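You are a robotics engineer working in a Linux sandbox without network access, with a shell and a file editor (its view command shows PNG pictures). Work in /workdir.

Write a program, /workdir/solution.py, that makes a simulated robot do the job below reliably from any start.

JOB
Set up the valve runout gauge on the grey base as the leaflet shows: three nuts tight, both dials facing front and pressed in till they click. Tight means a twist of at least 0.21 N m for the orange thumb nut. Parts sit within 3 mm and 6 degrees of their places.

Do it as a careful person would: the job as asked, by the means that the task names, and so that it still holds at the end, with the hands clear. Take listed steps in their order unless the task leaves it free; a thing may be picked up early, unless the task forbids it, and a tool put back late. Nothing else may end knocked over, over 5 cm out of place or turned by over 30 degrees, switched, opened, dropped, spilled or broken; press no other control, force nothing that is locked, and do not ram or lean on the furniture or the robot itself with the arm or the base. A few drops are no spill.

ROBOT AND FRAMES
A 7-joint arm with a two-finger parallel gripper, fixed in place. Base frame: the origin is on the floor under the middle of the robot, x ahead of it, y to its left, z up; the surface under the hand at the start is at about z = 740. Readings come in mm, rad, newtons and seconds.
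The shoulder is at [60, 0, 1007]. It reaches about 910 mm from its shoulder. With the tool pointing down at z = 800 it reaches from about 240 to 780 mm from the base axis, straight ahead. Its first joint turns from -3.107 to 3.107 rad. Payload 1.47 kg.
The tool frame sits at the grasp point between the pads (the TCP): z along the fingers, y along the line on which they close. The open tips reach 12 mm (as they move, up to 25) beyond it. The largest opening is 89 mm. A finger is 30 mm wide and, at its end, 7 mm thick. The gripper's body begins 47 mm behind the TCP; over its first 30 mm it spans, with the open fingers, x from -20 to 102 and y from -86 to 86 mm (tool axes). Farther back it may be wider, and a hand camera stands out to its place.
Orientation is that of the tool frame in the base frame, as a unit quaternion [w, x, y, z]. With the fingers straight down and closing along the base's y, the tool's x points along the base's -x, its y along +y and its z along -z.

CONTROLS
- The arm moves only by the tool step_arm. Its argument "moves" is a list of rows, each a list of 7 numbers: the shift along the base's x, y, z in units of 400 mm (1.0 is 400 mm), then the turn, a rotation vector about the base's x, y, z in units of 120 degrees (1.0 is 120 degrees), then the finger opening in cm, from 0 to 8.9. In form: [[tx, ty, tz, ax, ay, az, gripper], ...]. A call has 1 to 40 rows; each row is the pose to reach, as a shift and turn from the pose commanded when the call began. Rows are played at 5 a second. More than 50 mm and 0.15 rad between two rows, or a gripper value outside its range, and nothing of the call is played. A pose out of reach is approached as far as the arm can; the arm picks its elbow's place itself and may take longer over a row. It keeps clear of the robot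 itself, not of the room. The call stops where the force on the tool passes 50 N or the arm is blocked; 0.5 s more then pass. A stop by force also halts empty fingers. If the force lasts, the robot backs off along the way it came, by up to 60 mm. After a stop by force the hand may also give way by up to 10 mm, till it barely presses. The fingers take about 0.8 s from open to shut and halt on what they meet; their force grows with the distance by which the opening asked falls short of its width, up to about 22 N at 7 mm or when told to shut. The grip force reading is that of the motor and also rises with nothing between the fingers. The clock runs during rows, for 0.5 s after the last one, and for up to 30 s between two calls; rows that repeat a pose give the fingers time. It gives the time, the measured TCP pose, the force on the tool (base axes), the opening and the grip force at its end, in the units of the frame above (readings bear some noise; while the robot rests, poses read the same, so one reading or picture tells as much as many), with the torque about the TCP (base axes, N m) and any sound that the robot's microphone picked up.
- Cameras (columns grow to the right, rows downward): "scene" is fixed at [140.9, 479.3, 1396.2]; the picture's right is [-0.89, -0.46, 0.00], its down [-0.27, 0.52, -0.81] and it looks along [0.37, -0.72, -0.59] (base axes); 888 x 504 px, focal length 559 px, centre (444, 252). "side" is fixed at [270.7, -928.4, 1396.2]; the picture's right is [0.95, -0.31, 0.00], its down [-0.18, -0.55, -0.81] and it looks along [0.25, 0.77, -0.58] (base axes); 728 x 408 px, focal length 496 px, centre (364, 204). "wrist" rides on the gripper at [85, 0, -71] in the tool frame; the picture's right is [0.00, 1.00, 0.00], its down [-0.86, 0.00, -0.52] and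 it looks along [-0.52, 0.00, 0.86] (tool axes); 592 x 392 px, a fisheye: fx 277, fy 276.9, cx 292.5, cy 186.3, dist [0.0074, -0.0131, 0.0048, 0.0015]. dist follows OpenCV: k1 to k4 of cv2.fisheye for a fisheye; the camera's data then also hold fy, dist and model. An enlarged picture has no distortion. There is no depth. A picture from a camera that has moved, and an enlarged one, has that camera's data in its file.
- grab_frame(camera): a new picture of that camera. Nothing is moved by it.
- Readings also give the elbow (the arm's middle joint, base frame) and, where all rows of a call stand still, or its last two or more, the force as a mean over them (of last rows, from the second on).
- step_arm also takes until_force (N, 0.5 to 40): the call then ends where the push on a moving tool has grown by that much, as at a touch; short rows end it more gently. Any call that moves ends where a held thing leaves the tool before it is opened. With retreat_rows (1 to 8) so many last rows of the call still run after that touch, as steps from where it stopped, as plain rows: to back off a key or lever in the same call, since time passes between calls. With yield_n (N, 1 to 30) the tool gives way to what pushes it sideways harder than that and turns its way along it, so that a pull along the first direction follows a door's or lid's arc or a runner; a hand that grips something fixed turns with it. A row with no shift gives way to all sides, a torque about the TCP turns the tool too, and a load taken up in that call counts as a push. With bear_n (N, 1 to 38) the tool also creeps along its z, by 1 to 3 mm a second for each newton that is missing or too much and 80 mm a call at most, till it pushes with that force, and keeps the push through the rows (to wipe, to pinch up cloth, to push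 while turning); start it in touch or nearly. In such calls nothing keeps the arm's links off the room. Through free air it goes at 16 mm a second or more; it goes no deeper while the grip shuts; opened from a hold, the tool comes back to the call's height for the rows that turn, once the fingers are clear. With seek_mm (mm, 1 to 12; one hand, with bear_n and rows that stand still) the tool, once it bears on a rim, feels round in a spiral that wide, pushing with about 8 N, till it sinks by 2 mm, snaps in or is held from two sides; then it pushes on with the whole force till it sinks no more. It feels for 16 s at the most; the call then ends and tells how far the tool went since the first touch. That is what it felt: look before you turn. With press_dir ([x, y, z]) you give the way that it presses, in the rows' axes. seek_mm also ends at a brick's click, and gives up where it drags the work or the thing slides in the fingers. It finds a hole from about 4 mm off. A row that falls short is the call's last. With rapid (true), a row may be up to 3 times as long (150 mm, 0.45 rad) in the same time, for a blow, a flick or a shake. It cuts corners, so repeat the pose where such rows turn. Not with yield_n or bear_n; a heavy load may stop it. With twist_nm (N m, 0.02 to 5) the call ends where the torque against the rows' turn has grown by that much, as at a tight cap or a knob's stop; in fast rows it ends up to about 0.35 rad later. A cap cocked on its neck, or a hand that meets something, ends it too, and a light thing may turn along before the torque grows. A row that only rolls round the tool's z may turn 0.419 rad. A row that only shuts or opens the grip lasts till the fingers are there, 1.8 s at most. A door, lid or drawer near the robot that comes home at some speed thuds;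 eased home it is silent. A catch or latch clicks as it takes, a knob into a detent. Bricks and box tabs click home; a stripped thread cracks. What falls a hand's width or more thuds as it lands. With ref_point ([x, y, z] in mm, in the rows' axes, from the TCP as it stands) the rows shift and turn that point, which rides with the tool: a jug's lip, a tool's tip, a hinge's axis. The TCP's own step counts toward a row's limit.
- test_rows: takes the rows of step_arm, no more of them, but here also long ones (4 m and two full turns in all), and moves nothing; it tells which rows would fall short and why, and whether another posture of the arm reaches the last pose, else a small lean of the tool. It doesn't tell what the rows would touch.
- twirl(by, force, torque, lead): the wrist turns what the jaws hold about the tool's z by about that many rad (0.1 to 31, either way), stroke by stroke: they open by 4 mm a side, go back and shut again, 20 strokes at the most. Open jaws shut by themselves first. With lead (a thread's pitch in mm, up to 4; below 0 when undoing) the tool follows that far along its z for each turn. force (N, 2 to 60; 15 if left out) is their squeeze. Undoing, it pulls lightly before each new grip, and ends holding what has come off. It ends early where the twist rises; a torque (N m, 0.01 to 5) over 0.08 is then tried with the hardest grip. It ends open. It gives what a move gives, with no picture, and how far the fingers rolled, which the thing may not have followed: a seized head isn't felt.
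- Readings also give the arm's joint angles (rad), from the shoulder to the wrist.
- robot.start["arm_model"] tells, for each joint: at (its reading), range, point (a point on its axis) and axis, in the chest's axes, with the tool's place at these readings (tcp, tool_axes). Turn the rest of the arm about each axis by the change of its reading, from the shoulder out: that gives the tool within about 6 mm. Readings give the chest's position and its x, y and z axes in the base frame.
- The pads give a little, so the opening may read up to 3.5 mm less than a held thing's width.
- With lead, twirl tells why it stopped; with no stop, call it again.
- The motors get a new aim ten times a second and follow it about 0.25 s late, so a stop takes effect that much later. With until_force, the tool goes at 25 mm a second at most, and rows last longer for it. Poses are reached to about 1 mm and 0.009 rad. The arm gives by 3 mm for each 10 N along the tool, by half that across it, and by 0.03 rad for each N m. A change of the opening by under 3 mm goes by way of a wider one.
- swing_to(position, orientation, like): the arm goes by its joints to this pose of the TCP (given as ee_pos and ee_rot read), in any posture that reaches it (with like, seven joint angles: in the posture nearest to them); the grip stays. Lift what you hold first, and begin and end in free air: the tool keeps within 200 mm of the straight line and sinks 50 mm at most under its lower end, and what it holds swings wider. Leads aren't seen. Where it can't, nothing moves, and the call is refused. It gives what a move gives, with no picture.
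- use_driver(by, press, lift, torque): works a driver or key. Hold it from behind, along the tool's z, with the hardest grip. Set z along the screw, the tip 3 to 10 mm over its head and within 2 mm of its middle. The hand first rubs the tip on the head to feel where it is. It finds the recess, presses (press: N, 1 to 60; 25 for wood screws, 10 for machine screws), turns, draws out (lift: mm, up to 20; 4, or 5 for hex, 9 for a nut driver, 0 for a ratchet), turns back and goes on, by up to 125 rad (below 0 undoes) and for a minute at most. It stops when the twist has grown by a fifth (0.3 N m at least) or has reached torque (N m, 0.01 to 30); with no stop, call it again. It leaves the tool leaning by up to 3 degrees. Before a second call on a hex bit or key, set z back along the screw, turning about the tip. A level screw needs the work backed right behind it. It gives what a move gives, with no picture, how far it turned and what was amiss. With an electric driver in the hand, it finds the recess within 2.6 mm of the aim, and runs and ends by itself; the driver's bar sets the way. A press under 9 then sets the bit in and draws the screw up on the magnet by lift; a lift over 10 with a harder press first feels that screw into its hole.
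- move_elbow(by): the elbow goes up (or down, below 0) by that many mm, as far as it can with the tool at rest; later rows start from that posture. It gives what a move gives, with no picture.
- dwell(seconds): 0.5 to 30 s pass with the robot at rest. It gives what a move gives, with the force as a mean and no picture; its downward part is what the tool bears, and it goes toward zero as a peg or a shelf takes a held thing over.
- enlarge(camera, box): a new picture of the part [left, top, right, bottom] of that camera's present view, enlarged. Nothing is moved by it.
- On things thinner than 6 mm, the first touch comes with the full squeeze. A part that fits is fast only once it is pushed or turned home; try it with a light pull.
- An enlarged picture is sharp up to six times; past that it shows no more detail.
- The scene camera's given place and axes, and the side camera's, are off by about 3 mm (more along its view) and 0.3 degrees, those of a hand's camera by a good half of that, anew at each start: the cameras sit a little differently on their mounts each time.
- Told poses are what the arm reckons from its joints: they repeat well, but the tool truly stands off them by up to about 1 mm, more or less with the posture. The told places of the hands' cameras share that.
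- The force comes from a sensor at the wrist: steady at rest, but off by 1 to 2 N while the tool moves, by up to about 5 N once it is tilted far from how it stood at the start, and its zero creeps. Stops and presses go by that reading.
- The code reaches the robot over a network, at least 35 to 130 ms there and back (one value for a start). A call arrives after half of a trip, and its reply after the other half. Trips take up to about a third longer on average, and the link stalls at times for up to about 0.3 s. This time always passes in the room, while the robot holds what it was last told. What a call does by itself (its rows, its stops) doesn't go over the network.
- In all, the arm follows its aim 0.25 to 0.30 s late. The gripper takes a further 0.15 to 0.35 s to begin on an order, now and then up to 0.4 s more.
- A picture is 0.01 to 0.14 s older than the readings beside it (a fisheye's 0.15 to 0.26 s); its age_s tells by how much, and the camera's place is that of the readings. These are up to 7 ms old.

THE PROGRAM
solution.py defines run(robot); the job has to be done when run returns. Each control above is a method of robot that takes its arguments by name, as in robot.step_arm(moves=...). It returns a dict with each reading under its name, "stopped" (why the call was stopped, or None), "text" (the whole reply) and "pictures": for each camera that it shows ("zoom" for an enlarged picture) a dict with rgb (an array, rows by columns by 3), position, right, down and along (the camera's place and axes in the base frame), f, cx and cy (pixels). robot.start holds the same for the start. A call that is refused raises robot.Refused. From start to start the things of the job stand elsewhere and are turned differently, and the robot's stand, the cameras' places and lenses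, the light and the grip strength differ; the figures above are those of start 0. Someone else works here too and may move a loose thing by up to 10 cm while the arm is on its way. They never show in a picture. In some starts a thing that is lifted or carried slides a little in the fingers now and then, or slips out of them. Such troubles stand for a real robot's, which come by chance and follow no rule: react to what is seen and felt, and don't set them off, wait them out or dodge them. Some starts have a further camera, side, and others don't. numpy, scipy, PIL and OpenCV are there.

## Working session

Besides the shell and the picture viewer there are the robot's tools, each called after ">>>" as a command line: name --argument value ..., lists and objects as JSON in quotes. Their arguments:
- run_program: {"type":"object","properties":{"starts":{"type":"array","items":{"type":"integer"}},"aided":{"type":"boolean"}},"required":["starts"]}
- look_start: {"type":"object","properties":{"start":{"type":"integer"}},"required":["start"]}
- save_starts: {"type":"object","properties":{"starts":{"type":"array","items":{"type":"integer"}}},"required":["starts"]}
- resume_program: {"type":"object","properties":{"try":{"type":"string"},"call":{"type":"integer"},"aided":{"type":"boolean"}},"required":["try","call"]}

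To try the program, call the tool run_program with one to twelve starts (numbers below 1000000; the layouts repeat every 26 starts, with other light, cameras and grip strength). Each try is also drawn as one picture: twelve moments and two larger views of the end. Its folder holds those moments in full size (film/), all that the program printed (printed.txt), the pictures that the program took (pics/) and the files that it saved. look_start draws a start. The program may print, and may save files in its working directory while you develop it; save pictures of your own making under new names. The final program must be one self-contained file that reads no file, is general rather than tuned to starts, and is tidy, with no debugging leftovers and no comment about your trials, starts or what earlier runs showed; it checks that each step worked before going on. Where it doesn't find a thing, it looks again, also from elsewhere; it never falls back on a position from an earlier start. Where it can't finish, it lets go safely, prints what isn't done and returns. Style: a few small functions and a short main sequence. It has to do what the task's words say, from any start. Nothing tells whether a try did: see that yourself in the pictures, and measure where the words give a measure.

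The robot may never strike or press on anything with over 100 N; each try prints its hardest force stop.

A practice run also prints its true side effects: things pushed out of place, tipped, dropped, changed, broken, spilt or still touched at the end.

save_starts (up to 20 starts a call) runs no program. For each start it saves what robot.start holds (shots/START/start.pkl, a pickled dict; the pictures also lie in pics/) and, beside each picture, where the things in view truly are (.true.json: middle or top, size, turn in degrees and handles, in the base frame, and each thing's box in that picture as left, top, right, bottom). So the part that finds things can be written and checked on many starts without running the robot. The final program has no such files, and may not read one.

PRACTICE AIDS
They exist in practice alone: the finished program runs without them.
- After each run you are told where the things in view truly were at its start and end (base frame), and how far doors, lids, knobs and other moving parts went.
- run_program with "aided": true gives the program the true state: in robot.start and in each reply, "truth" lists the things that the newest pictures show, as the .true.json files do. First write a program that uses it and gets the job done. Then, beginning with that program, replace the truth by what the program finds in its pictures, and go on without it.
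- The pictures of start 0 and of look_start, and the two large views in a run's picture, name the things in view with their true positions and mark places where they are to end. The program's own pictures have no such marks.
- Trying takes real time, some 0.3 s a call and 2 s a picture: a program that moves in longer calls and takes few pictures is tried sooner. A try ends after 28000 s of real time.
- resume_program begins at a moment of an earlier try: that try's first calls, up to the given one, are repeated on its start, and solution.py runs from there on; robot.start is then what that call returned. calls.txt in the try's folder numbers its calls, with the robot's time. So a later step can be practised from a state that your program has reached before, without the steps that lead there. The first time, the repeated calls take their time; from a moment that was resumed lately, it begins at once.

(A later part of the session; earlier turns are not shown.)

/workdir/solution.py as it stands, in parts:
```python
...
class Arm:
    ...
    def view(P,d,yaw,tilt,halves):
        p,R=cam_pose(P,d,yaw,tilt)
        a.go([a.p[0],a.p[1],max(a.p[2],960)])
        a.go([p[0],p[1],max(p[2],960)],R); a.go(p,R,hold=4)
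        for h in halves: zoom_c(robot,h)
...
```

View /tmp/a.png

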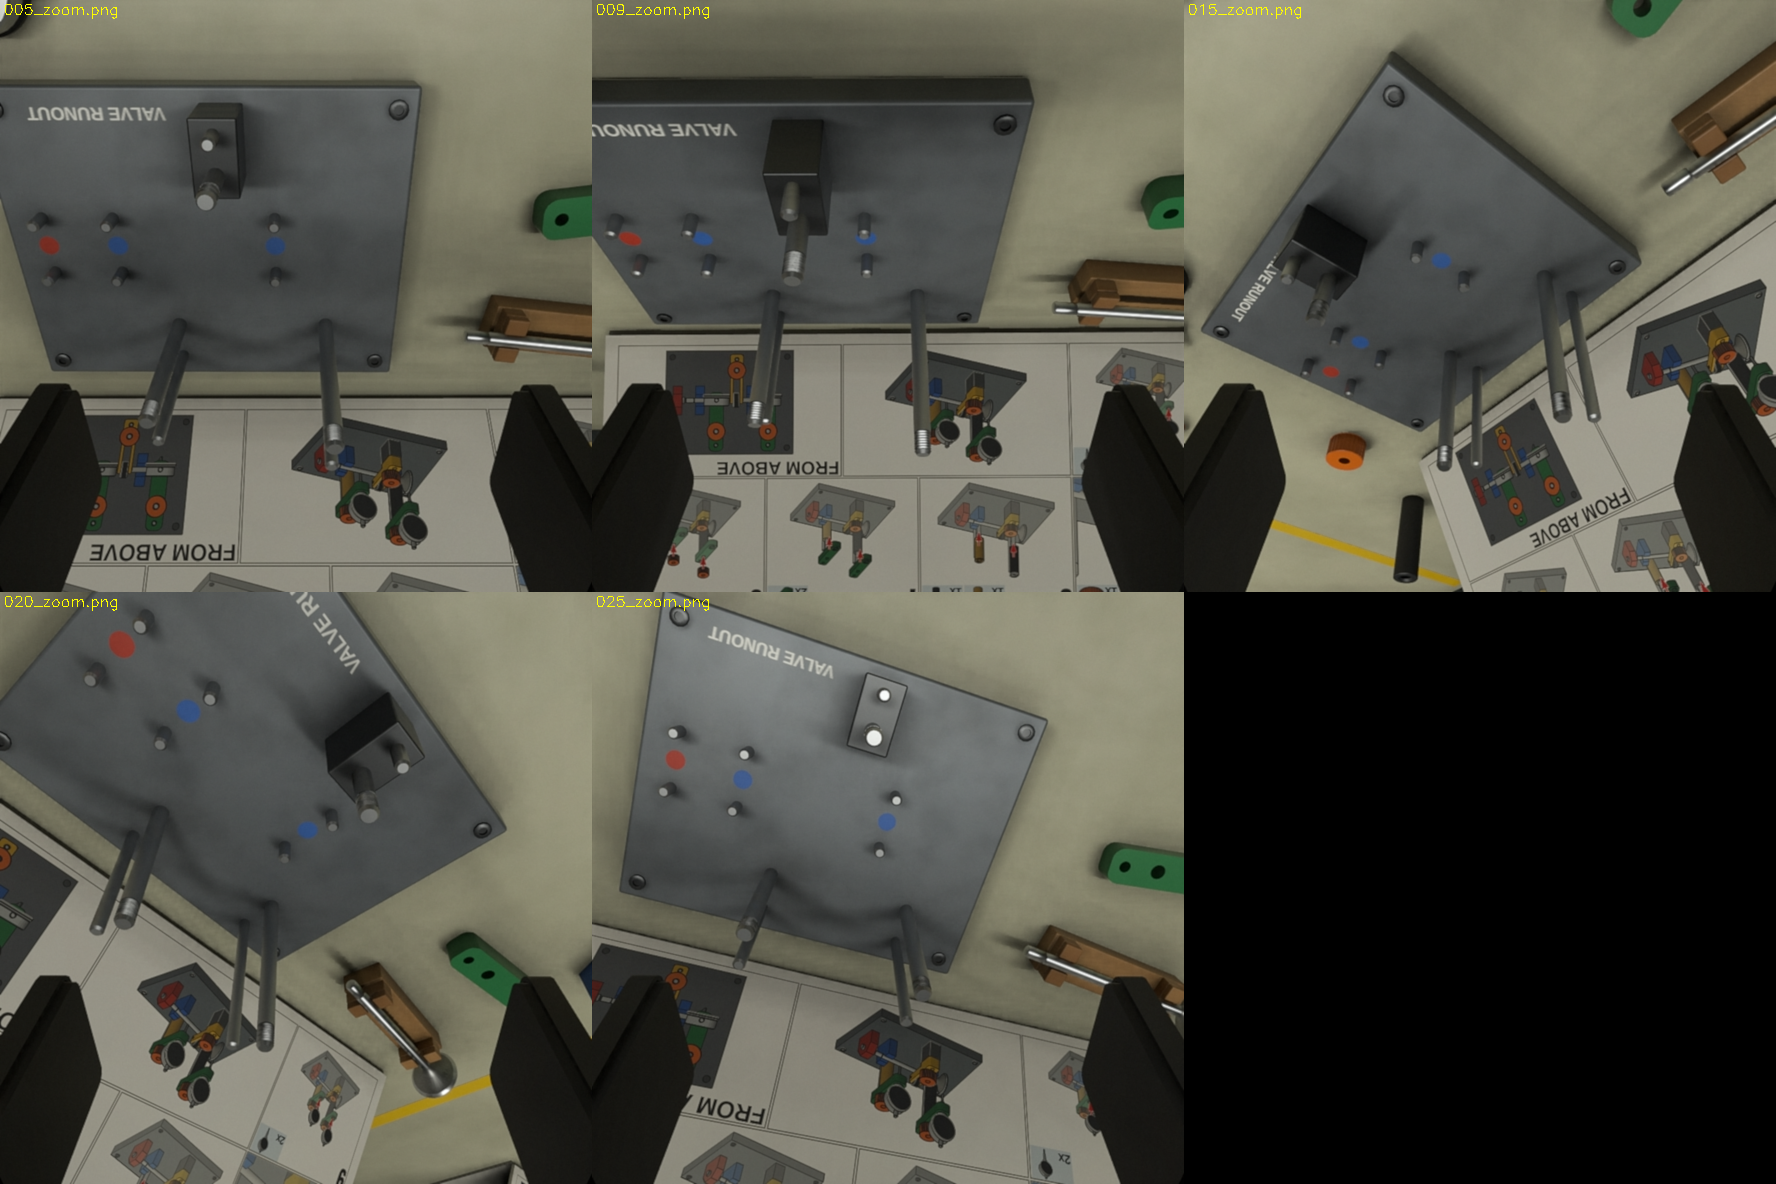

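View /tmp/b.png

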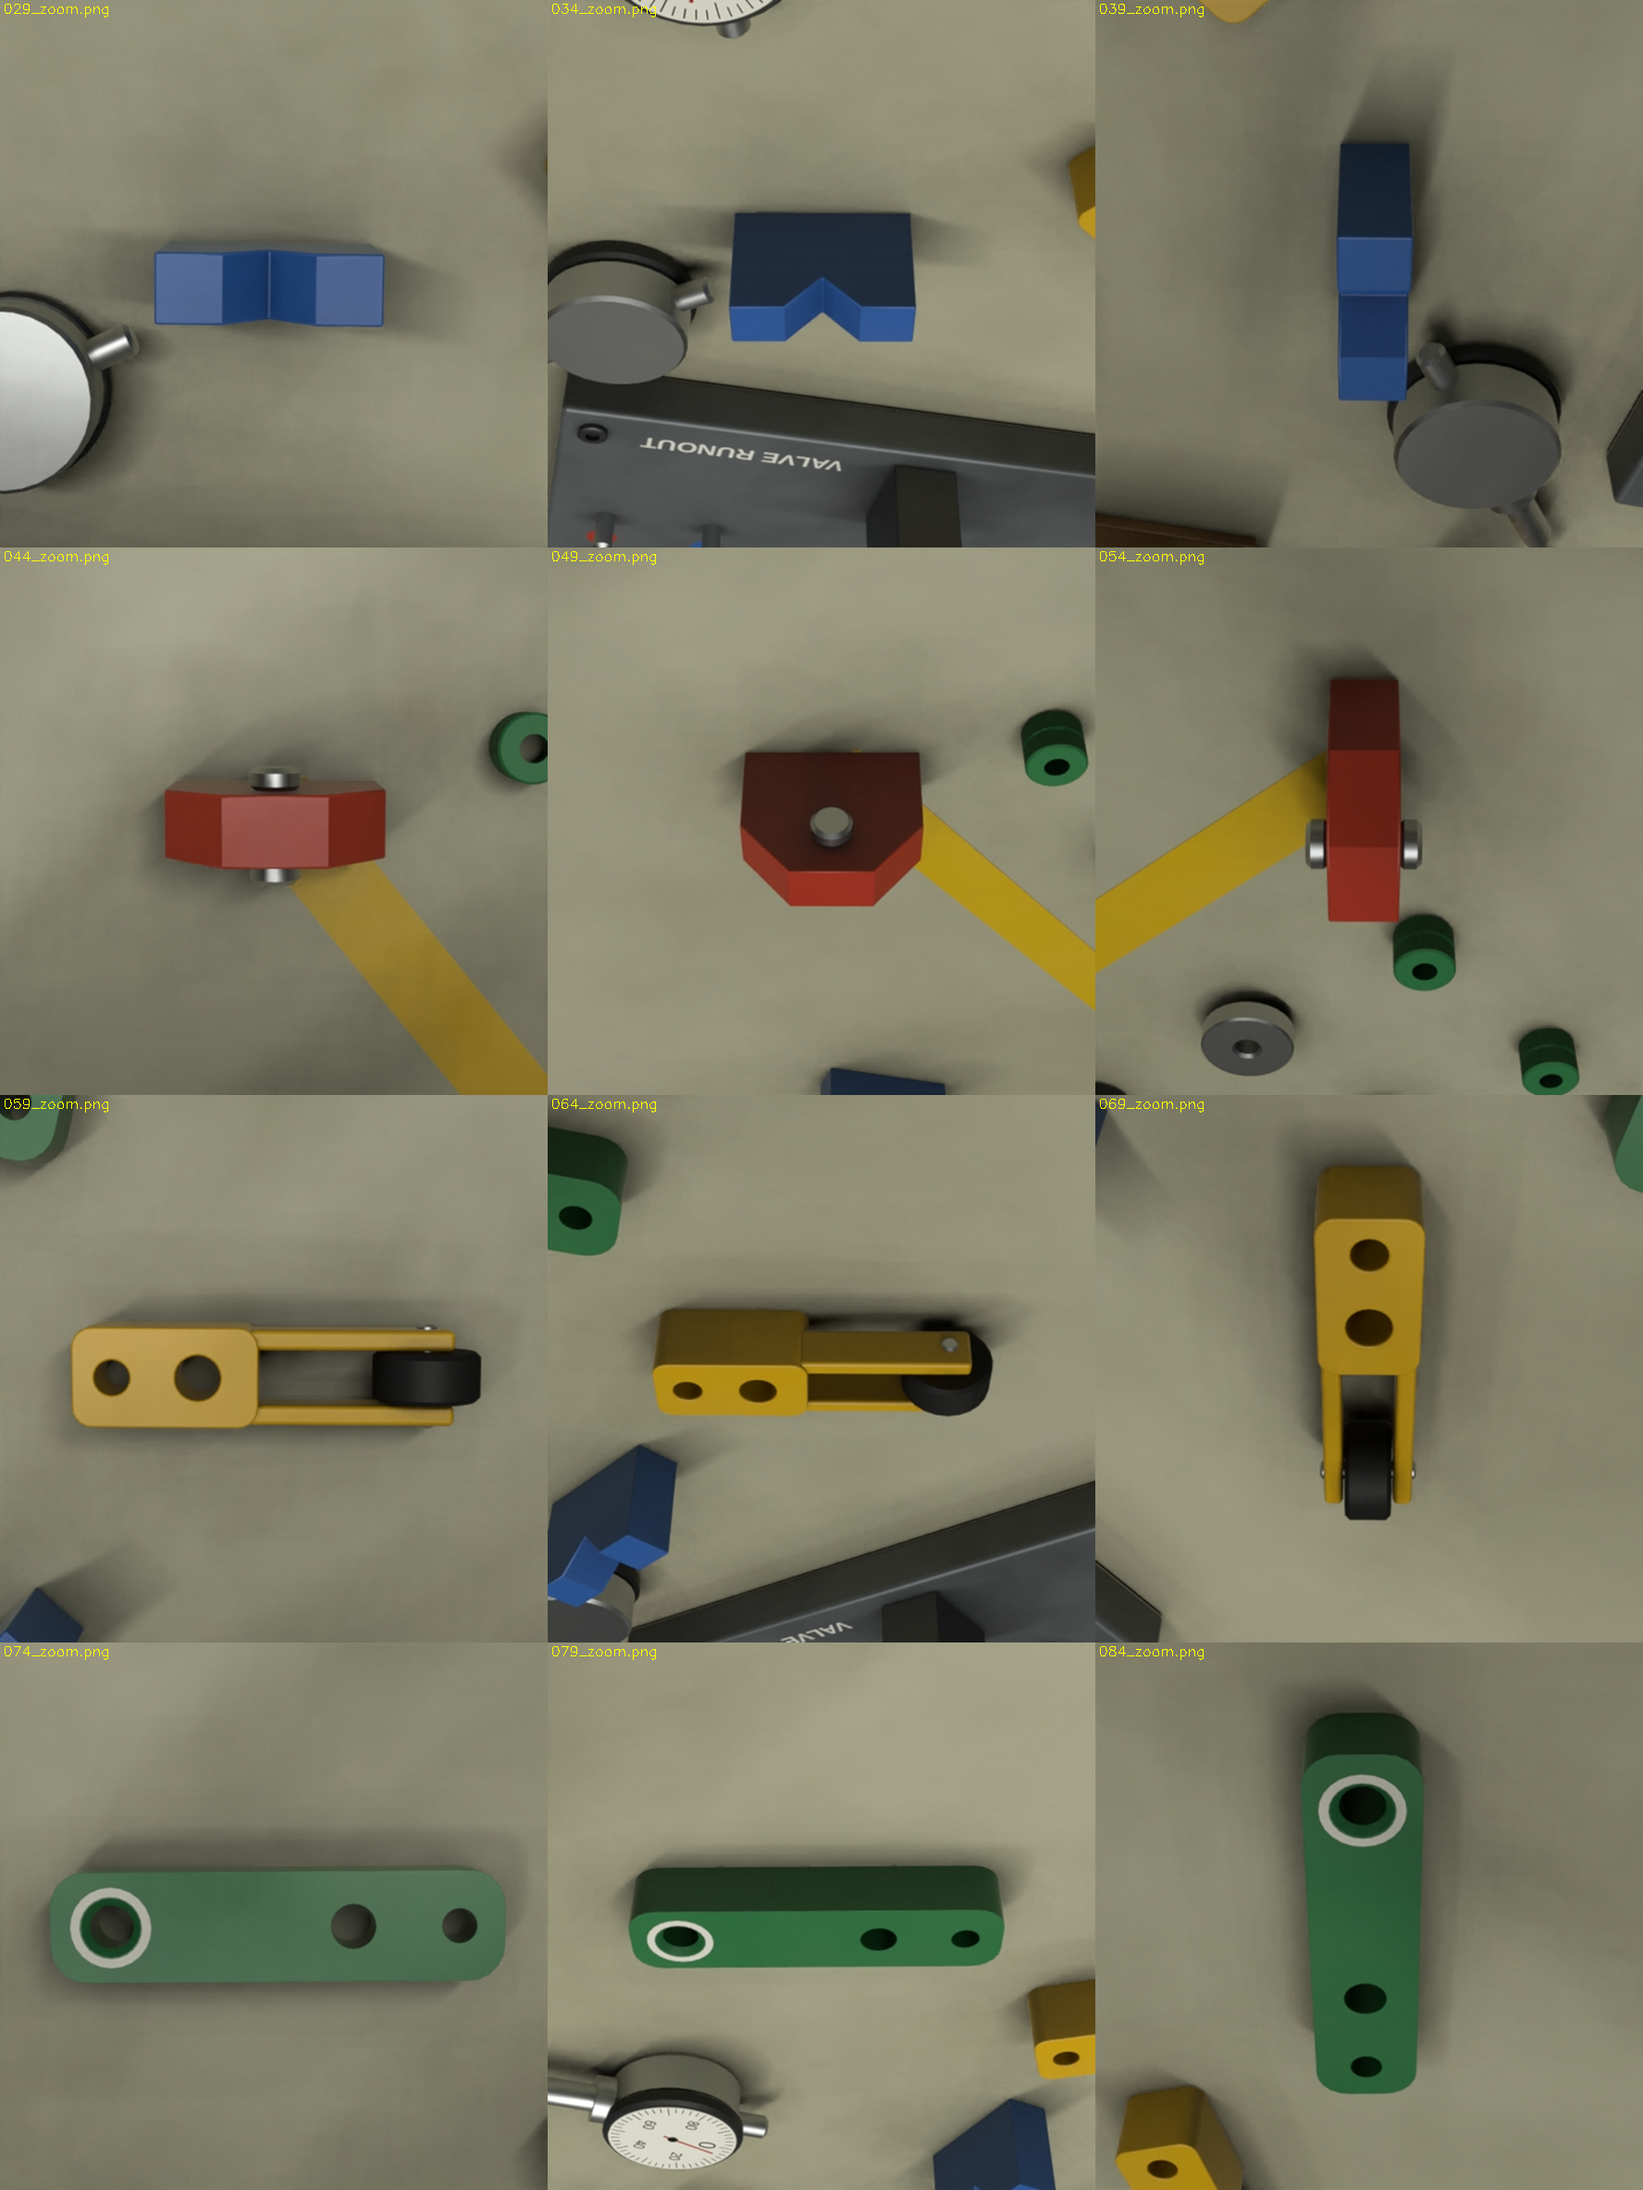

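View /tmp/c.png

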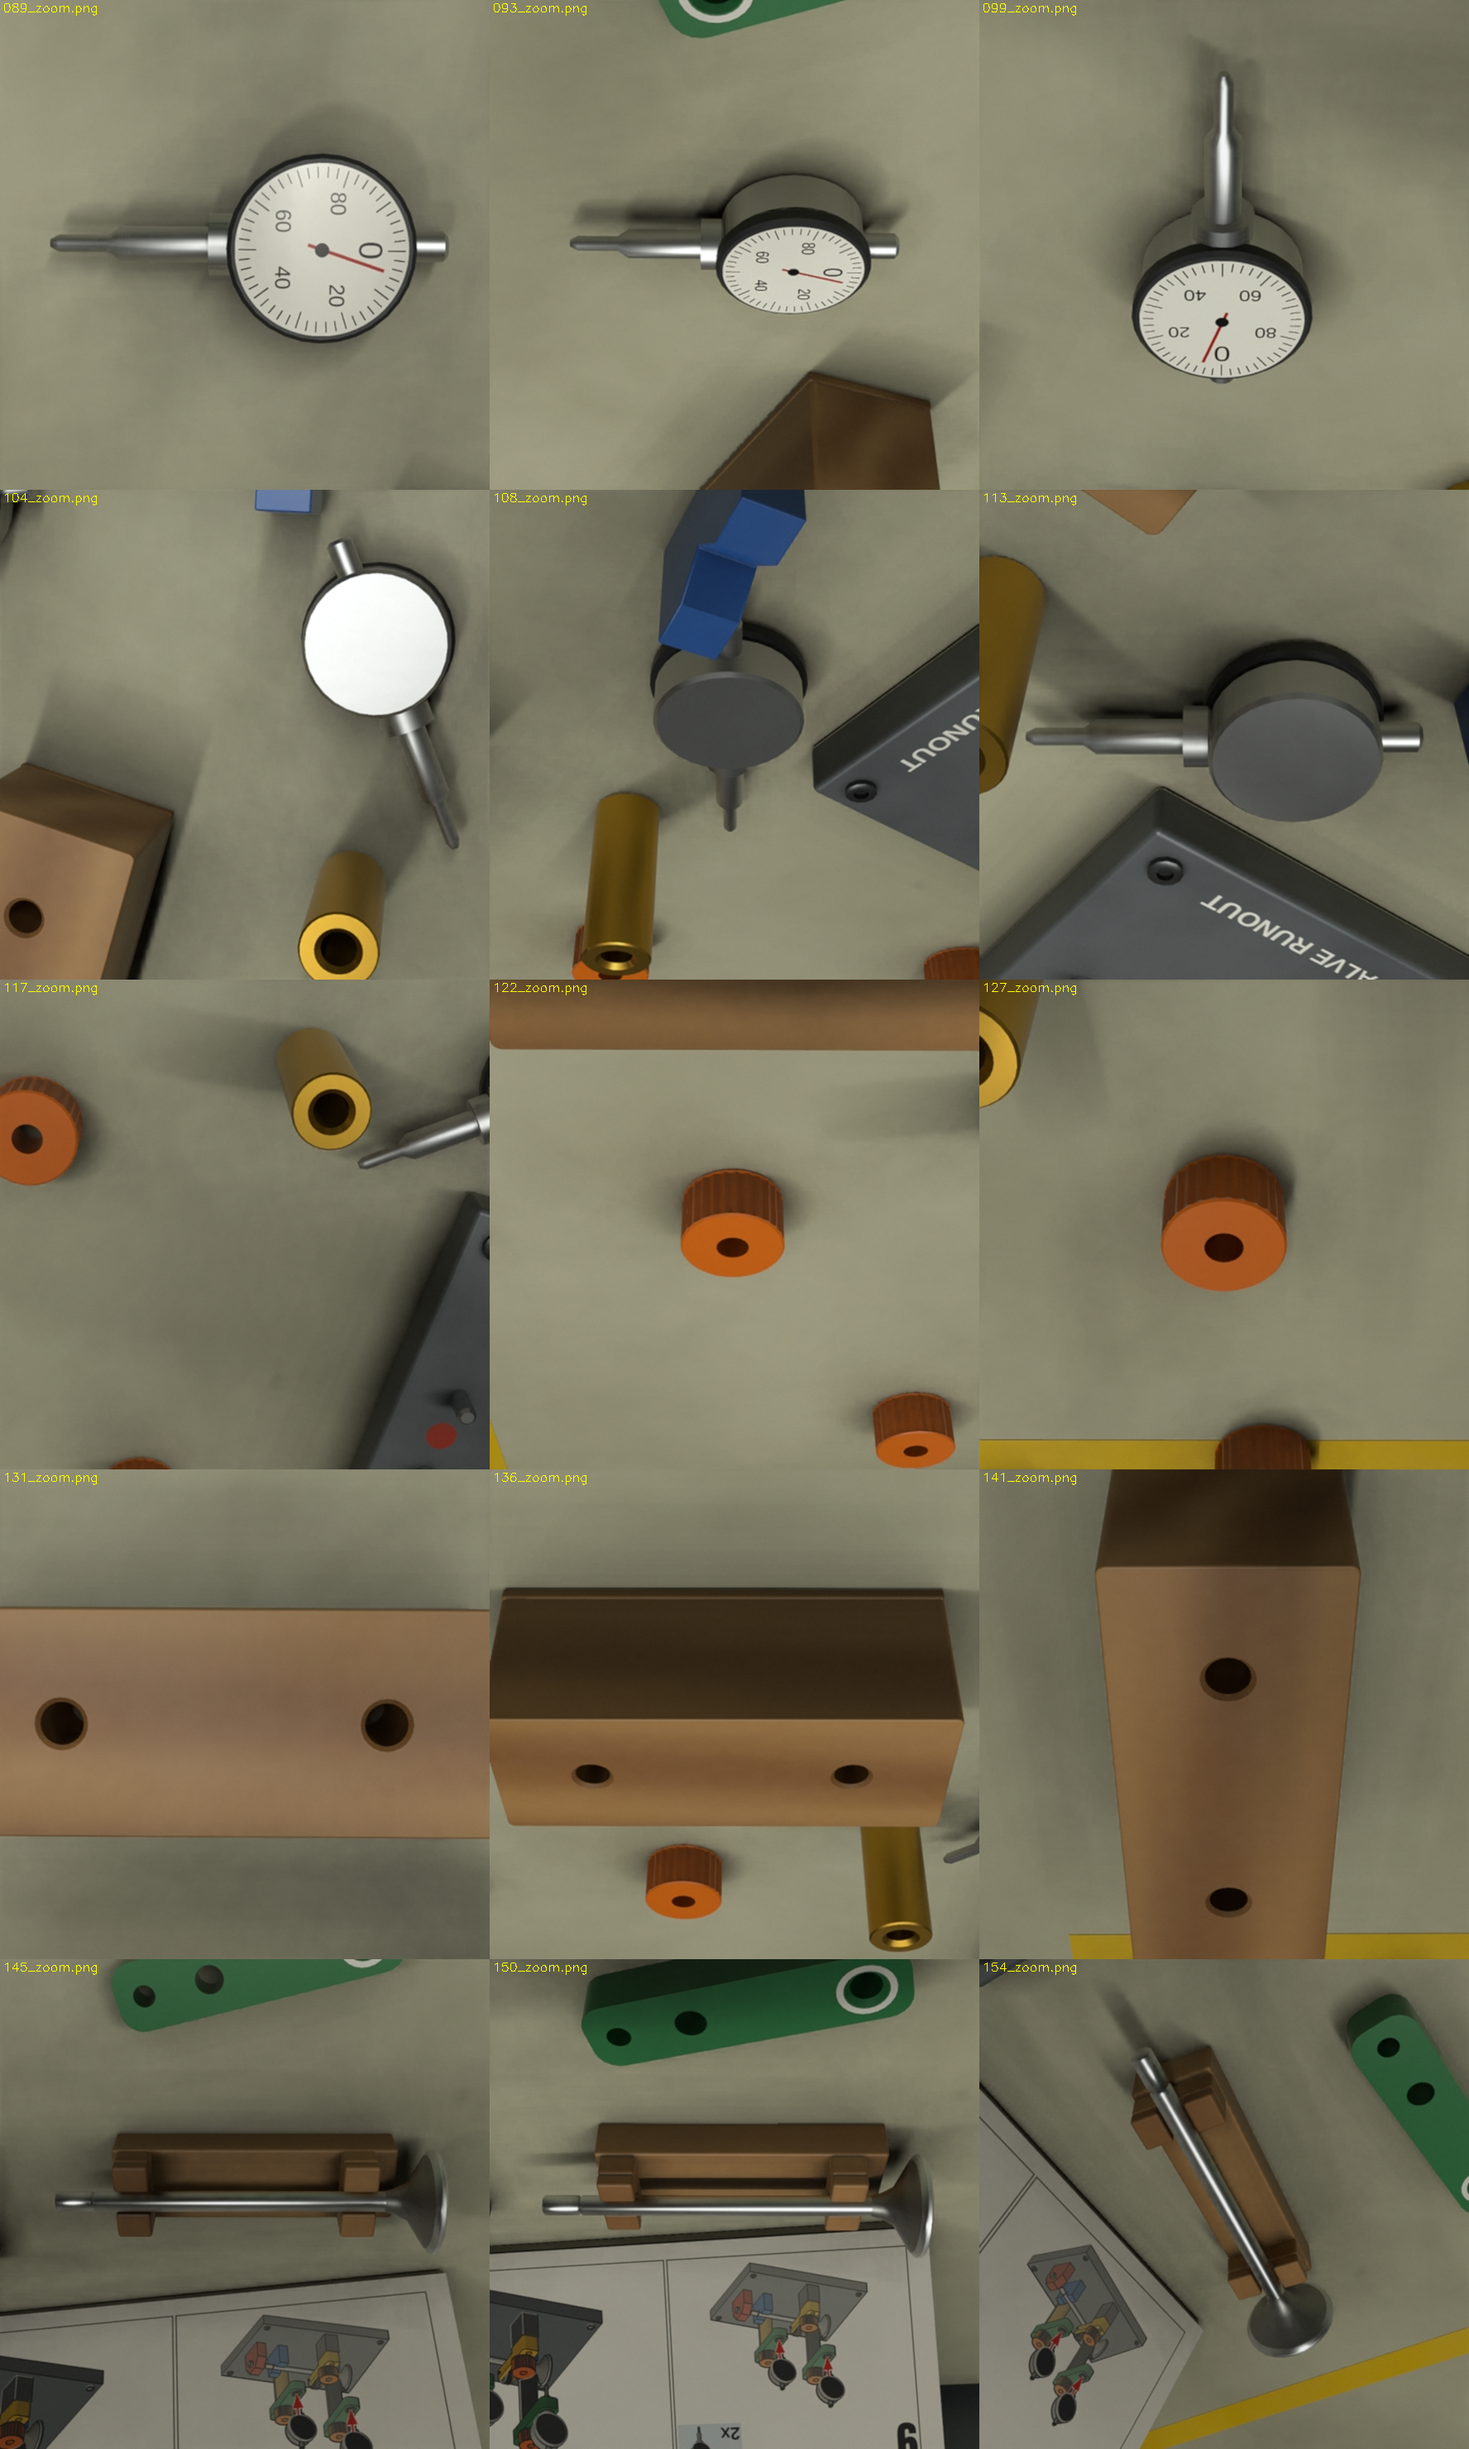

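```bash
cd /workdir; cat > dev/ld.py <<'E'
import json,cv2,numpy as np
def load(f):
    f=f.replace('.png','')
    c=json.load(open(f+'.json')); c={k:(np.array(v) if isinstance(v,list) else v) for k,v in c.items()}
    c['rgb']=cv2.imread(f+'.png')[:,:,::-1].copy(); return c
def ray(c,u,v):
    d=c['along']+(u-c['cx'])/c['f']*c['right']+(v-c['cy'])/c['f']*c['down']; return d/np.linalg.norm(d)
def onz(c,u,v,z):
    d=ray(c,u,v); return c['position']+d*(z-c['position'][2])/d[2]
def tri(obs):
    A=np.zeros((3,3));b=np.zeros(3)
    for c,u,v in obs:
        d=ray(c,u,v);M=np.eye(3)-np.outer(d,d);A+=M;b+=M@c['position']
    p=np.linalg.solve(A,b)
    return p,max(np.linalg.norm(np.cross(p-c['position'],ray(c,u,v))) for c,u,v in obs)
E
cat > /tmp/t.py <<'E'
import sys; sys.path.insert(0,'/workdir/dev')
from ld import *
np.set_printoptions(precision=1,suppress=True)
D='/workdir/runs/005_start0/pics/%03d_zoom'
V=[(5,0,0,dict(bL=(275,245),bR=(118,245),red=(49,245),sFL=(398,109),sBL=(375,360),sBR=(63,360),pin=(207,145),stud=(205,202),tL=(334,447),gL=(331,464),tR=(148,422),gR=(158,440),cFL=(420,87),cBL=(389,371),cBR=(52,370),kFR=(187,118),kFL=(236,118),kBL=(240,198))),
(9,592,0,dict(bR=(703,238),red=(630,238),sFL=(1005,123),sBL=(964,317),sBR=(664,318),pin=(790,215),stud=(793,280),tL=(923,452),tR=(755,422),gR=(765,424),cFL=(1033,101),cBL=(978,323),cBR=(651,323),kFR=(763,175),kFL=(821,175),kBL=(824,235))),
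(15,1184,0,dict(bL=(1441,260),bR=(1360,342),red=(1331,371),sFL=(1393,96),sBL=(1617,267),sBR=(1417,423),sFR=(1222,331),tL=(1563,414),gL=(1594,418),tR=(1443,464),gR=(1476,465),cFL=(1390,66),cBL=(1641,264),cBR=(1420,432),cFR=(1202,331),p5=(1416,258),p6=(1463,288))),
(20,0,592,dict(red=(121,644),bR=(188,711),bL=(307,830),sFL=(482,829),pin=(402,767),stud=(369,815),tR=(126,922),gR=(97,930),tL=(265,1045),gL=(233,1044),cFL=(507,828),p1=(140,627),p2=(90,680),p3=(209,699),p4=(160,744),p5=(333,826),p6=(285,858),kFL=(423,757),kFR=(396,728),kBR=(329,775))),
(25,592,592,dict(red=(675,760),bR=(742,779),bL=(886,821),sFR=(679,616),sFL=(1026,732),sBL=(938,958),sBR=(637,882),pin=(884,695),stud=(874,738),tR=(744,935),gR=(738,964),tL=(923,995),gL=(906,1020),p1=(673,733),p2=(663,791),p3=(744,754),p4=(732,811),p5=(896,800),p6=(879,853),cFL=(1047,720),cBL=(947,972),cBR=(619,891),kFL=(907,686),kFR=(867,673),kBR=(847,745),kBL=(887,757)))]
O={}
for n,ox,oy,d in V:
    c=load(D%n)
    for k,(u,v) in d.items(): O.setdefault(k,[]).append((c,u-ox,v-oy))
P={k:tri(o) for k,o in O.items() if len(o)>1}
o=P['bL'][0]
print(o)
for k,(p,e) in P.items(): print(k,p-o,round(e,1))
E
python3 /tmp/t.py; cat runs/005_start0/pics/005_zoom.json
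```

```text
[ 677.1 -175.9  754.9]
bL [0. 0. 0.] 0.5
bR [  0.  -79.1   0.3] 0.8
red [   0.3 -114.1   -0.2] 0.5
sFL [-66.5  55.6   0.9] 0.4
sBL [72.2 55.6  1.1] 0.7
sBR [  72.5 -122.9    0.8] 0.5
pin [-62.4 -22.6  43.5] 0.5
stud [-45.6 -22.6  58.7] 0.4
tL [48.  26.8 89.5] 0.6
gL [68.2 26.5 80.7] 0.7
tR [ 47.6 -53.1  75.3] 1.2
gR [ 67.9 -53.3  67.4] 1.1
cFL [-75.2  64.3  -0.4] 1.6
cBL [80.6 64.7  0.3] 0.7
cBR [  81.7 -133.    -1.4] 1.1
kFR [-68.6 -31.7  31.3] 1.6
kFL [-68.7 -12.9  30. ] 1.4
kBL [-36.9 -13.2  31. ] 0.8
sFR [ -66.3 -123.6   -0.7] 0.4
p5 [-14.8   0.3  10.9] 0.3
p6 [15.   0.2 11. ] 0.5
p1 [ -15.3 -113.7   13.4] 0.0
p2 [  14.1 -113.9   13.4] 0.0
p3 [-15.2 -79.4  12.8] 0.1
p4 [ 14.6 -79.3  12.2] 0.1
kBR [-36.6 -32.1  32.5] 0.0
{"position": [559.5, -164.9, 1000.4], "right": [-0.0013, 1.0, -0.0005], "down": [0.8562, 0.0014, 0.5166], "along": [0.5166, 0.0002, -0.8562], "f": 537.0, "cx": 297.1, "cy": 297.7, "age_s": 0.226}
```

```bash
mkdir -p /workdir/src; cd /workdir; cat > src/a_geom.py <<'E'
"""Builds the valve runout gauge from the loose parts on the bench, in the leaflet's order.

Every thing is a union of convex solids. Its pose is found by fitting the solids' edges to
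pictures of the hand camera, on the bench as well as in the hand. Lengths are in mm, poses
are 4 x 4 matrices in the robot's base frame.
"""
import itertools
import math

import cv2
import numpy as np
from scipy.spatial import ConvexHull, cKDTree
from scipy.spatial.transform import Rotation

X, Y, Z = np.eye(3)
inv, norm = np.linalg.inv, np.linalg.norm


# ---------------------------------------------------------------- poses and shapes

def shift(*offset):
    T = np.eye(4)
    T[:3, 3] = np.hstack(offset)
    return T


def turn(axis, degrees):
    T = np.eye(4)
    T[:3, :3] = cv2.Rodrigues(np.asarray(axis, float) * math.radians(degrees))[0]
    return T


def apply(T, points):
    return np.asarray(points, float) @ T[:3, :3].T + T[:3, 3]


def rotvec(T):
    return Rotation.from_matrix(T[:3, :3]).as_rotvec()


def nudged(T, delta):
    """T shifted by delta[:3] and turned about its own origin by the vector delta[3:]."""
    moved = shift(T[:3, 3] + delta[:3])
    moved[:3, :3] = cv2.Rodrigues(np.asarray(delta[3:], float))[0] @ T[:3, :3]
    return moved


def difference(A, B):
    """The delta that nudges B into A."""
    return np.r_[A[:3, 3] - B[:3, 3], rotvec(A @ inv(B))]


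def box(xs, ys, zs, corner=0):
    """Corner points of a box whose upright edges may be rounded."""
    arc = np.radians(np.arange(0, 91, 15))
    outline = [(x - sx * corner * (1 - math.cos(a)), y - sy * corner * (1 - math.sin(a)))
               for x, sx in zip(xs, (-1, 1)) for y, sy in zip(ys, (-1, 1)) for a in arc]
    return np.array([(x, y, z) for x, y in outline for z in zs], float)


def slab(outline, ys):
    """Corner points of an outline in x and z that is drawn out along y."""
    return np.array([(x, y, z) for x, z in outline for y in ys], float)


def circle(centre, axis, radius, count=None):
    count = count or (16 if radius < 6 else 32)
    angle = (np.arange(count) + 0.5) * 2 * np.pi / count
    u, v = np.roll(axis, 1), np.roll(axis, 2)
    return centre + radius * (1 + 3.3 / count ** 2) * (
        np.outer(np.cos(angle), u) + np.outer(np.sin(angle), v))


def rod(foot, axis, *profile):
    """Corner points of a turned piece, given as (height, radius) pairs."""
    count = 16 if max(r for _, r in profile) < 6 else 32
    return np.vstack([circle(np.add(foot, h * axis), axis, r, count) for h, r in profile])


class Shape:
    """Convex solids and circular marks (centre, normal, radius), sampled along their edges."""

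    def __init__(self, solids, marks=(), spacing=2.5):
        self.hulls = [ConvexHull(points) for points in solids]
        self.planes = [np.unique(h.equations.round(5), axis=0) for h in self.hulls]
        self.corners = [h.points[h.vertices] for h in self.hulls]
        rows = []
        for hull in self.hulls:
            for a, b, n1, n2 in self.hull_edges(hull):
                count = max(1, round(norm(b - a) / spacing))
                weight, crease = norm(b - a) / count / spacing, n1 @ n2 < 0.8
                rows += [np.r_[a + (b - a) * (k + 0.5) / count, (b - a) / norm(b - a), n1, n2,
                               weight, crease] for k in range(count)]
        rows = np.array(rows)
        rows = rows[sum(self.depth(p, rows[:, :3]) < 0.02 for p in self.planes) < 2]
        for centre, normal, radius in marks:
            points = circle(centre, normal, radius, 16)
            points = centre + (points - centre) * radius / norm(points[0] - centre)
            rows = np.vstack([rows] + [np.r_[p, np.cross(normal, p - centre) / radius, normal,
                                             normal, 1, 1] for p in points])
        self.points, self.tangents, self.left, self.right = np.split(rows[:, :12], 4, axis=1)
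        self.weights, self.creases = rows[:, 12], rows[:, 13] > 0
        self.vertices = np.vstack(self.corners)
        self.centre = (self.vertices.min(0) + self.vertices.max(0)) / 2
        self.radius = norm(self.vertices - self.centre, axis=1).max()

    @staticmethod
    def hull_edges(hull):
        for i, near in enumerate(hull.neighbors):
            for j in near[near > i]:
                n1, n2 = hull.equations[i, :3], hull.equations[j, :3]
                if n1 @ n2 < 0.9999:
                    a, b = hull.points[np.intersect1d(hull.simplices[i], hull.simplices[j])]
                    yield a, b, n1, n2

    @staticmethod
    def depth(planes, points):
        return (points @ planes[:, :3].T + planes[:, 3]).max(1)

    def hides(self, eye, points, margin=-0.1):
        """Whether the shape, grown by margin, lies between eye and each point (own frame)."""
        hidden = np.zeros(len(points), bool)
        for planes in self.planes:
            start = planes[:, :3] @ eye + planes[:, 3] - margin
            slope = (points - eye) @ planes[:, :3].T
            cut = -start / np.where(abs(slope) < 1e-9, 1e-9, slope)
            enter = np.where(slope < 0, cut, 0).max(1)
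            leave = np.where(slope >= 0, cut, 1).min(1)
            hidden |= enter < leave
        return hidden

    def outline(self, eye):
        """Indices of the edge samples that show from eye (own frame)."""
        sight = eye - self.points
        a, b = (sight * self.left).sum(1) > 0, (sight * self.right).sum(1) > 0
        shown = np.flatnonzero((a != b) | (a & self.creases))
        return shown[~self.hides(eye, self.points[shown])]
E
cat > src/c_vision.py <<'E'


# ---------------------------------------------------------------- pictures

class View:
    """An undistorted picture, the camera's pose and the pose of the tool that carried it."""

    def __init__(self, picture, tool, mount_error=np.eye(4)):
        self.rgb, self.tool = picture["rgb"], tool
        self.f, self.centre = picture["f"], np.array([picture["cx"], picture["cy"]]) - 0.5
        self.told = shift(picture["position"])
        axes = np.column_stack([picture[k] for k in ("right", "down", "along")])
        self.told[:3, :3] = Rotation.from_matrix(axes).as_matrix()
        self.pose = self.told @ mount_error
        self.size = np.array(self.rgb.shape[1::-1])
        self.log = np.log(cv2.GaussianBlur(self.rgb.astype(np.float32), (0, 0), 1.0) + 25)

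    def project(self, points):
        local = apply(inv(self.pose), points)
        depth = np.maximum(local[..., 2:], 1)
        return self.centre + self.f * local[..., :2] / depth, depth[..., 0]

    def inside(self, pixels, border=2):
        return ((pixels > border) & (pixels < self.size - 1 - border)).all(-1)


def sample(image, pixels):
    pixels = pixels.astype(np.float32)
    return cv2.remap(image, pixels[..., 0], pixels[..., 1], cv2.INTER_LINEAR,
                     borderMode=cv2.BORDER_REPLICATE)


def edge_offsets(view, shape, T, reach, blockers):
    """Searches the picture across each visible edge sample, for reach mm to both sides.

    Returns per sample: how a nudge of T moves it across its edge, the offsets and strengths
    of the picture's edges there, its weight and the size of a pixel.
    """
    eye = view.pose[:3, 3]
    shown = shape.outline(apply(inv(T), eye))
    points = apply(T, shape.points[shown])
    keep = view.inside(view.project(points)[0])
    for other, place in blockers:
        keep[keep] = ~other.hides(apply(inv(place), eye), apply(inv(place), points[keep]), 0.3)
    shown, points = shown[keep], points[keep]
    if len(shown) < 8:
        return None
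    tangents = shape.tangents[shown] @ T[:3, :3].T
    across = np.cross(tangents, points - eye)
    seen_length = norm(across, axis=1) / norm(points - eye, axis=1)
    across /= norm(across, axis=1, keepdims=True)
    pixels, depth = view.project(points)
    along = view.project(points + tangents * 0.1)[0] - pixels
    normal = along[:, ::-1] * (1, -1) / (norm(along, axis=1, keepdims=True) + 1e-9)
    pixel = 0.1 / ((view.project(points + across * 0.1)[0] - pixels) * normal).sum(1)
    count = int(np.clip(reach / np.median(abs(pixel)), 3, 60)) + 2
    steps = np.arange(-count, count + 1)
    lines = pixels[:, None] + steps[:, None] * normal[:, None]
    beside = normal[:, None, ::-1] * (1.5, -1.5)
    profile = sum(sample(view.log, lines + k * beside) for k in (-1, 0, 1)) / 3
    slope = norm(profile[:, 2:] - profile[:, :-2], axis=2) / 2
    a, b, c = slope[:, :-2], slope[:, 1:-1], slope[:, 2:]
    peak = (b > a) & (b >= c)
    offsets = steps[2:-2] + np.where(peak, (a - c) / np.minimum(2 * (a - 2 * b + c), -1e-9), 0)
    strength = peak * np.clip((b - 0.012) / (b + 0.03), 0, 1)
    motion = np.c_[across, np.cross(points - T[:3, 3], across)]
    return motion, offsets * pixel[:, None], strength, shape.weights[shown] * seen_length, abs(pixel)


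def fit(shape, guess, views, spread, blockers=(), reaches=(5, 2.5, 1.2, 0.8), axes=np.eye(4)):
    """Moves the shape from guess till its edges lie on those of the pictures.

    spread holds how far it may shift along (mm) and turn about (degrees) the given axes.
    Returns the pose and the share of its visible edges that the pictures bear out.
    """
    frame = np.kron(np.eye(2), axes[:3, :3])
    prior = frame @ np.diag(np.r_[spread[:3], np.radians(spread[3:])] ** -2.0) @ frame.T
    T, share = guess, 0.0
    for reach in reaches:
        found = [f for f in (edge_offsets(v, shape, T, reach, blockers) for v in views) if f]
        if not found:
            return guess, 0.0
        away, delta = difference(T, guess), np.zeros(6)
        for blur in np.linspace(0.6, 0.25, 6) * reach:
            matrix, vector, borne = prior.copy(), -prior @ away, []
            for motion, offsets, strength, weight, pixel in found:
                width = np.maximum(blur, np.maximum(1.2 * pixel, 0.3))[:, None]
                odds = strength * np.exp(-0.5 * ((offsets - (motion @ delta)[:, None]) / width) ** 2)
                total = odds.sum(1) + 1e-9
                support = total / (total + 0.15)
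                trust = weight * support / (3 * width[:, 0]) ** 2
                matrix += motion.T @ (motion * trust[:, None])
                vector += motion.T @ (trust * (odds * offsets).sum(1) / total)
                borne.append((weight @ np.minimum(total / 0.3, 1), weight.sum()))
            delta = np.linalg.solve(matrix, vector)
        T, share = nudged(T, delta), np.divide(*np.sum(borne, axis=0))
    return T, share
E
cat > dev/shapes0.py <<'E'
def pin(x,y,z0,z1,r,ch=1.0): return rod((x,y,0),Z,(z0,r),(z1-ch,r),(z1,r-ch))
def mk(d):
    S={}
    sol=[box((-78,82),(-135,65),(-16,0),2),box((-69,-37),(-33,-13),(0,30.7))]
    sol+=[pin(x,y,0,12,3) for x in(-15,15) for y in (0,-80,-115)]
    sol+=[pin(-63,-23,30.7,43,3),pin(-46,-23,30.7,59,4),pin(48,27,0,90,4),pin(69,27,0,81,3),pin(48,-53,0,76,4),pin(69,-53,0,67,3)]
    sol+=[pin(x,y,0,1.5,5,.5) for x in(-68,72) for y in(-125,55)]
    S['base']=Shape(sol,[((0,y,0),Z,4.5) for y in(0,-80,-115)])
    half=[(0,0),(22,0),(22,30),(9,30),(0,21)]
    S['vee']=Shape([slab(half,(-7,7)),slab([(-x,z) for x,z in half],(-7,7))])
    S['stop']=Shape([slab([(-22,0),(22,0),(22,26),(10,38),(-10,38),(-22,26)],(-7,7)),rod((0,0,26.7),Y,(-11.5,4),(-10.5,5),(10.5,5),(11.5,4))])
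    S['roller']=Shape([box((-25,13),(-10,10),(0,16),4),box((12,52),(6,9.5),(5,16)),box((12,52),(-9.5,-6),(5,16)),rod((46,0,11),Y,(-5.5,11),(5.5,11))],[((0,0,16),Z,4.5),((-17,0,16),Z,3.5)])
    S['arm']=Shape([box((-60,30),(-11,11),(0,14),7)],[((0,0,14),Z,4.5),((21,0,14),Z,3.5),((-48,0,14),Z,8),((-48,0,14),Z,6)])
    S['nut']=Shape([rod((0,0,0),Z,(0,14),(16,14))],[((0,0,16),Z,4.2)])
    S['brass']=Shape([rod((0,0,0),Z,(0,10),(52,10))],[((0,0,52),Z,6)])
    S['dial']=Shape([rod((0,0,0),X,(-9,21),(-5,21)),rod((0,0,0),X,(-5,20),(9,20)),rod((0,0,0),Z,(-25,6.5),(-18,6.5)),rod((0,0,0),Z,(-50,2),(-47,4),(-25,4)),rod((0,0,0),Z,(-62,1),(-60,2),(-50,2)),rod((0,0,0),Z,(19,3.2),(28,3.2))],[((-9,0,0),-X,19)])
    S['holder']=Shape([box((-60,60),(-24,24),(0,46),1.5)],[((x,0,46),Z,5.6) for x in(-35,35)])
    S['valve']=Shape([rod((0,0,0),Y,(-65,4),(46,4)),rod((0,0,0),Y,(46,4),(54,6)),rod((0,0,0),Y,(54,6),(62,18),(65,18))])
    return S
E
cat > dev/dv.py <<'E'
import sys,glob,json,time,pickle
sys.path.insert(0,'/workdir/dev')
from ld import load
def lib(*names):
    g={}
    exec(''.join(open(f).read() for f in names),g); return g
E
cat > dev/draw.py <<'E'

def overlay(v,items,crop=None,scale=1,col=(0,255,0)):
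    im=cv2.resize(v.rgb[:,:,::-1],None,fx=scale,fy=scale,interpolation=cv2.INTER_CUBIC).copy(); allp=[]
    for S,T in items:
        i=S.outline(apply(inv(T),v.pose[:3,3])); uv=(v.project(apply(T,S.points[i]))[0]+.5)*scale-.5; allp.append(uv)
        for p in uv[(abs(uv)<5000).all(1)]: cv2.circle(im,(int(p[0]*16),int(p[1]*16)),10,col,-1,cv2.LINE_AA,4)
    if crop:
        p=np.vstack(allp); c=(p.min(0)+p.max(0))/2
        im=cv2.getRectSubPix(im,crop,(float(c[0]),float(c[1])))
    return im
def grid(ims,cols,out):
    h,w=ims[0].shape[:2]; ims=[cv2.resize(i,(w,h)) for i in ims]
    while len(ims)%cols: ims.append(np.zeros_like(ims[0]))
    cv2.imwrite(out,np.vstack([np.hstack(ims[i:i+cols]) for i in range(0,len(ims),cols)]))
def show(T):
    return '%s %s'%(np.round(T[:3,3],2),np.round(Rotation.from_matrix(T[:3,:3]).as_euler('ZYX',degrees=True),2))
E
cat > /tmp/t.py <<'E'
import sys; sys.path.insert(0,'/workdir/dev')
from dv import *
globals().update(lib('src/a_geom.py','src/c_vision.py','dev/shapes0.py','dev/draw.py'))
t=time.time();S=mk({});print(time.time()-t,{k:len(s.points) for k,s in S.items()})
D='/workdir/runs/005_start0/pics/%03d_zoom'
V=lambda *ns:[View(load(D%n),None) for n in ns]
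flatup=turn(Y,90); 
J={'base':(shift(677,-176,755),V(5,9,15,20,25)),
'vee':(shift(526,-251,740)@turn(Z,14+90),V(29,34,39)),
'stop':(shift(450,134,740)@turn(Z,141+90),V(44,49,54)),
'roller':(shift(503,-162,740)@turn(Z,-33+90)@shift(-16,0,0),V(59,64,69)),
'arm':(shift(403,-201,740)@turn(Z,-47+90)@shift(15,0,0),V(74,79,84)),
'dial':(shift(419,-304,749)@turn(Z,-66+90)@turn(Y,90)@shift(0,0,17),V(89,93,99)),
'nut':(shift(619,-441,740),V(117,122,127)),
'brass':(shift(578,-369,740),V(104,108,117)),
'holder':(shift(498,-425,740)@turn(Z,90),V(131,136,141)),
'valve':(shift(735,-9,765)@turn(Z,-7),V(145,150,154))}
ims=[]
for k,(T,vs) in J.items():
    t=time.time();T1,s=fit(S[k],T,vs,(5,5,5,3,3,5)); print(k,show(T),'->',show(T1),round(s,2),round(time.time()-t,2))
    for v in vs:
        T2,s=fit(S[k],T1,[v],(2,2,2,.3,.3,.3),reaches=(2,1,.8)); print('     ',np.round(apply(inv(v.pose),T2[:3,3])-apply(inv(v.pose),T1[:3,3]),2),round(s,2))
        ims.append((k,overlay(v,[(S[k],T2)],crop=(590,400) if k!='base' else None,scale=1.15 if k!='base' else 1.5)))
grid([i for k,i in ims if k=='base'][:4],2,'/tmp/a.png')
grid([i for k,i in ims if k in('vee','stop','roller','arm')],3,'/tmp/b.png')
grid([i for k,i in ims if k in('dial','holder','valve')],3,'/tmp/c.png')
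E
python3 /tmp/t.py
```

```text
0.2951340675354004 {'base': 4370, 'vee': 160, 'stop': 284, 'roller': 634, 'arm': 412, 'nut': 272, 'brass': 752, 'dial': 912, 'holder': 844, 'valve': 1104}
base [ 677. -176.  755.] [0. 0. 0.] -> [ 678.28 -175.42  753.79] [ 0.02 -0.13  0.76] 0.79 0.26
      [-0.65 -0.53  2.71] 0.89
      [-0.06  0.89  1.61] 0.79
      [-0.37  0.2   2.26] 0.86
      [0.5  0.13 2.04] 0.85
      [ 0.35 -0.14  1.11] 0.93
vee [ 526. -251.  740.] [104.   0.   0.] -> [ 525.29 -251.39  738.89] [103.51  -0.37  -0.33] 0.92 0.02
      [-0.08 -0.2   1.24] 0.93
      [0.07 0.11 2.78] 0.99
      [0.09 0.09 1.65] 1.0
stop [450. 134. 740.] [-129.    0.    0.] -> [449.26 134.58 738.67] [-1.2877e+02  7.3000e-01 -1.0000e-01] 0.79 0.02
      [-0.26 -0.22  1.84] 0.94
      [0.16 0.47 3.49] 0.85
      [-0.16  0.01  1.25] 0.92
roller [ 494.29 -175.42  740.  ] [57.  0.  0.] -> [ 493.22 -175.68  740.32] [56.49  2.63  0.25] 0.8 0.04
      [-0.17 -0.34  1.67] 0.87
      [0.09 0.14 1.31] 0.72
      [-0.24 -0.01  0.71] 0.94
arm [ 413.97 -190.77  740.  ] [43.  0.  0.] -> [ 413.02 -190.61  739.23] [43.31  0.46  0.79] 0.9 0.03
      [ 0.06 -0.27  2.26] 1.0
      [0.15 0.18 2.69] 1.0
      [-0.23 -0.15  1.85] 1.0
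dial [ 434.53 -297.09  749.  ] [24. 90.  0.] -> [ 432.72 -297.29  747.29] [166.85  88.56 143.58] 0.74 0.04
      [-0.05 -0.25  2.03] 0.89
      [0.21 0.14 2.13] 0.79
      [-0.19  0.42  2.49] 0.8
nut [ 619. -441.  740.] [0. 0. 0.] -> [ 618.18 -440.79  738.58] [0.01 0.19 0.28] 0.9 0.02
      [ 0.2  -0.45  0.6 ] 1.0
      [-0.01  0.04  1.52] 0.97
      [0.34 0.28 1.85] 1.0
brass [ 578. -369.  740.] [0. 0. 0.] -> [ 576.87 -368.97  738.57] [ 1.54 -0.31  0.11] 0.77 0.02
      [-0.4  -0.04  1.16] 0.96
      [0.3  0.4  2.16] 0.96
      [-0.09 -0.2   0.9 ] 0.97
holder [ 498. -425.  740.] [90.  0.  0.] -> [ 497.4  -425.55  738.82] [ 8.995e+01  0.000e+00 -7.000e-02] 0.77 0.03
      [-0.39 -0.79  2.1 ] 0.95
      [0.74 0.1  3.28] 0.96
      [ 0.05 -0.75  2.12] 0.93
valve [735.  -9. 765.] [-7.  0.  0.] -> [734.87  -8.09 762.31] [-6.27  0.96  1.54] 0.7 0.02
      [-0.05  0.33 -0.01] 0.68
      [-0.07 -0.21 -0.45] 0.73
      [ 0.24  0.04 -0.01] 0.78<sys>:0: UserWarning: Gimbal lock detected. Setting third angle to zero since it is not possible to uniquely determine all angles.
```

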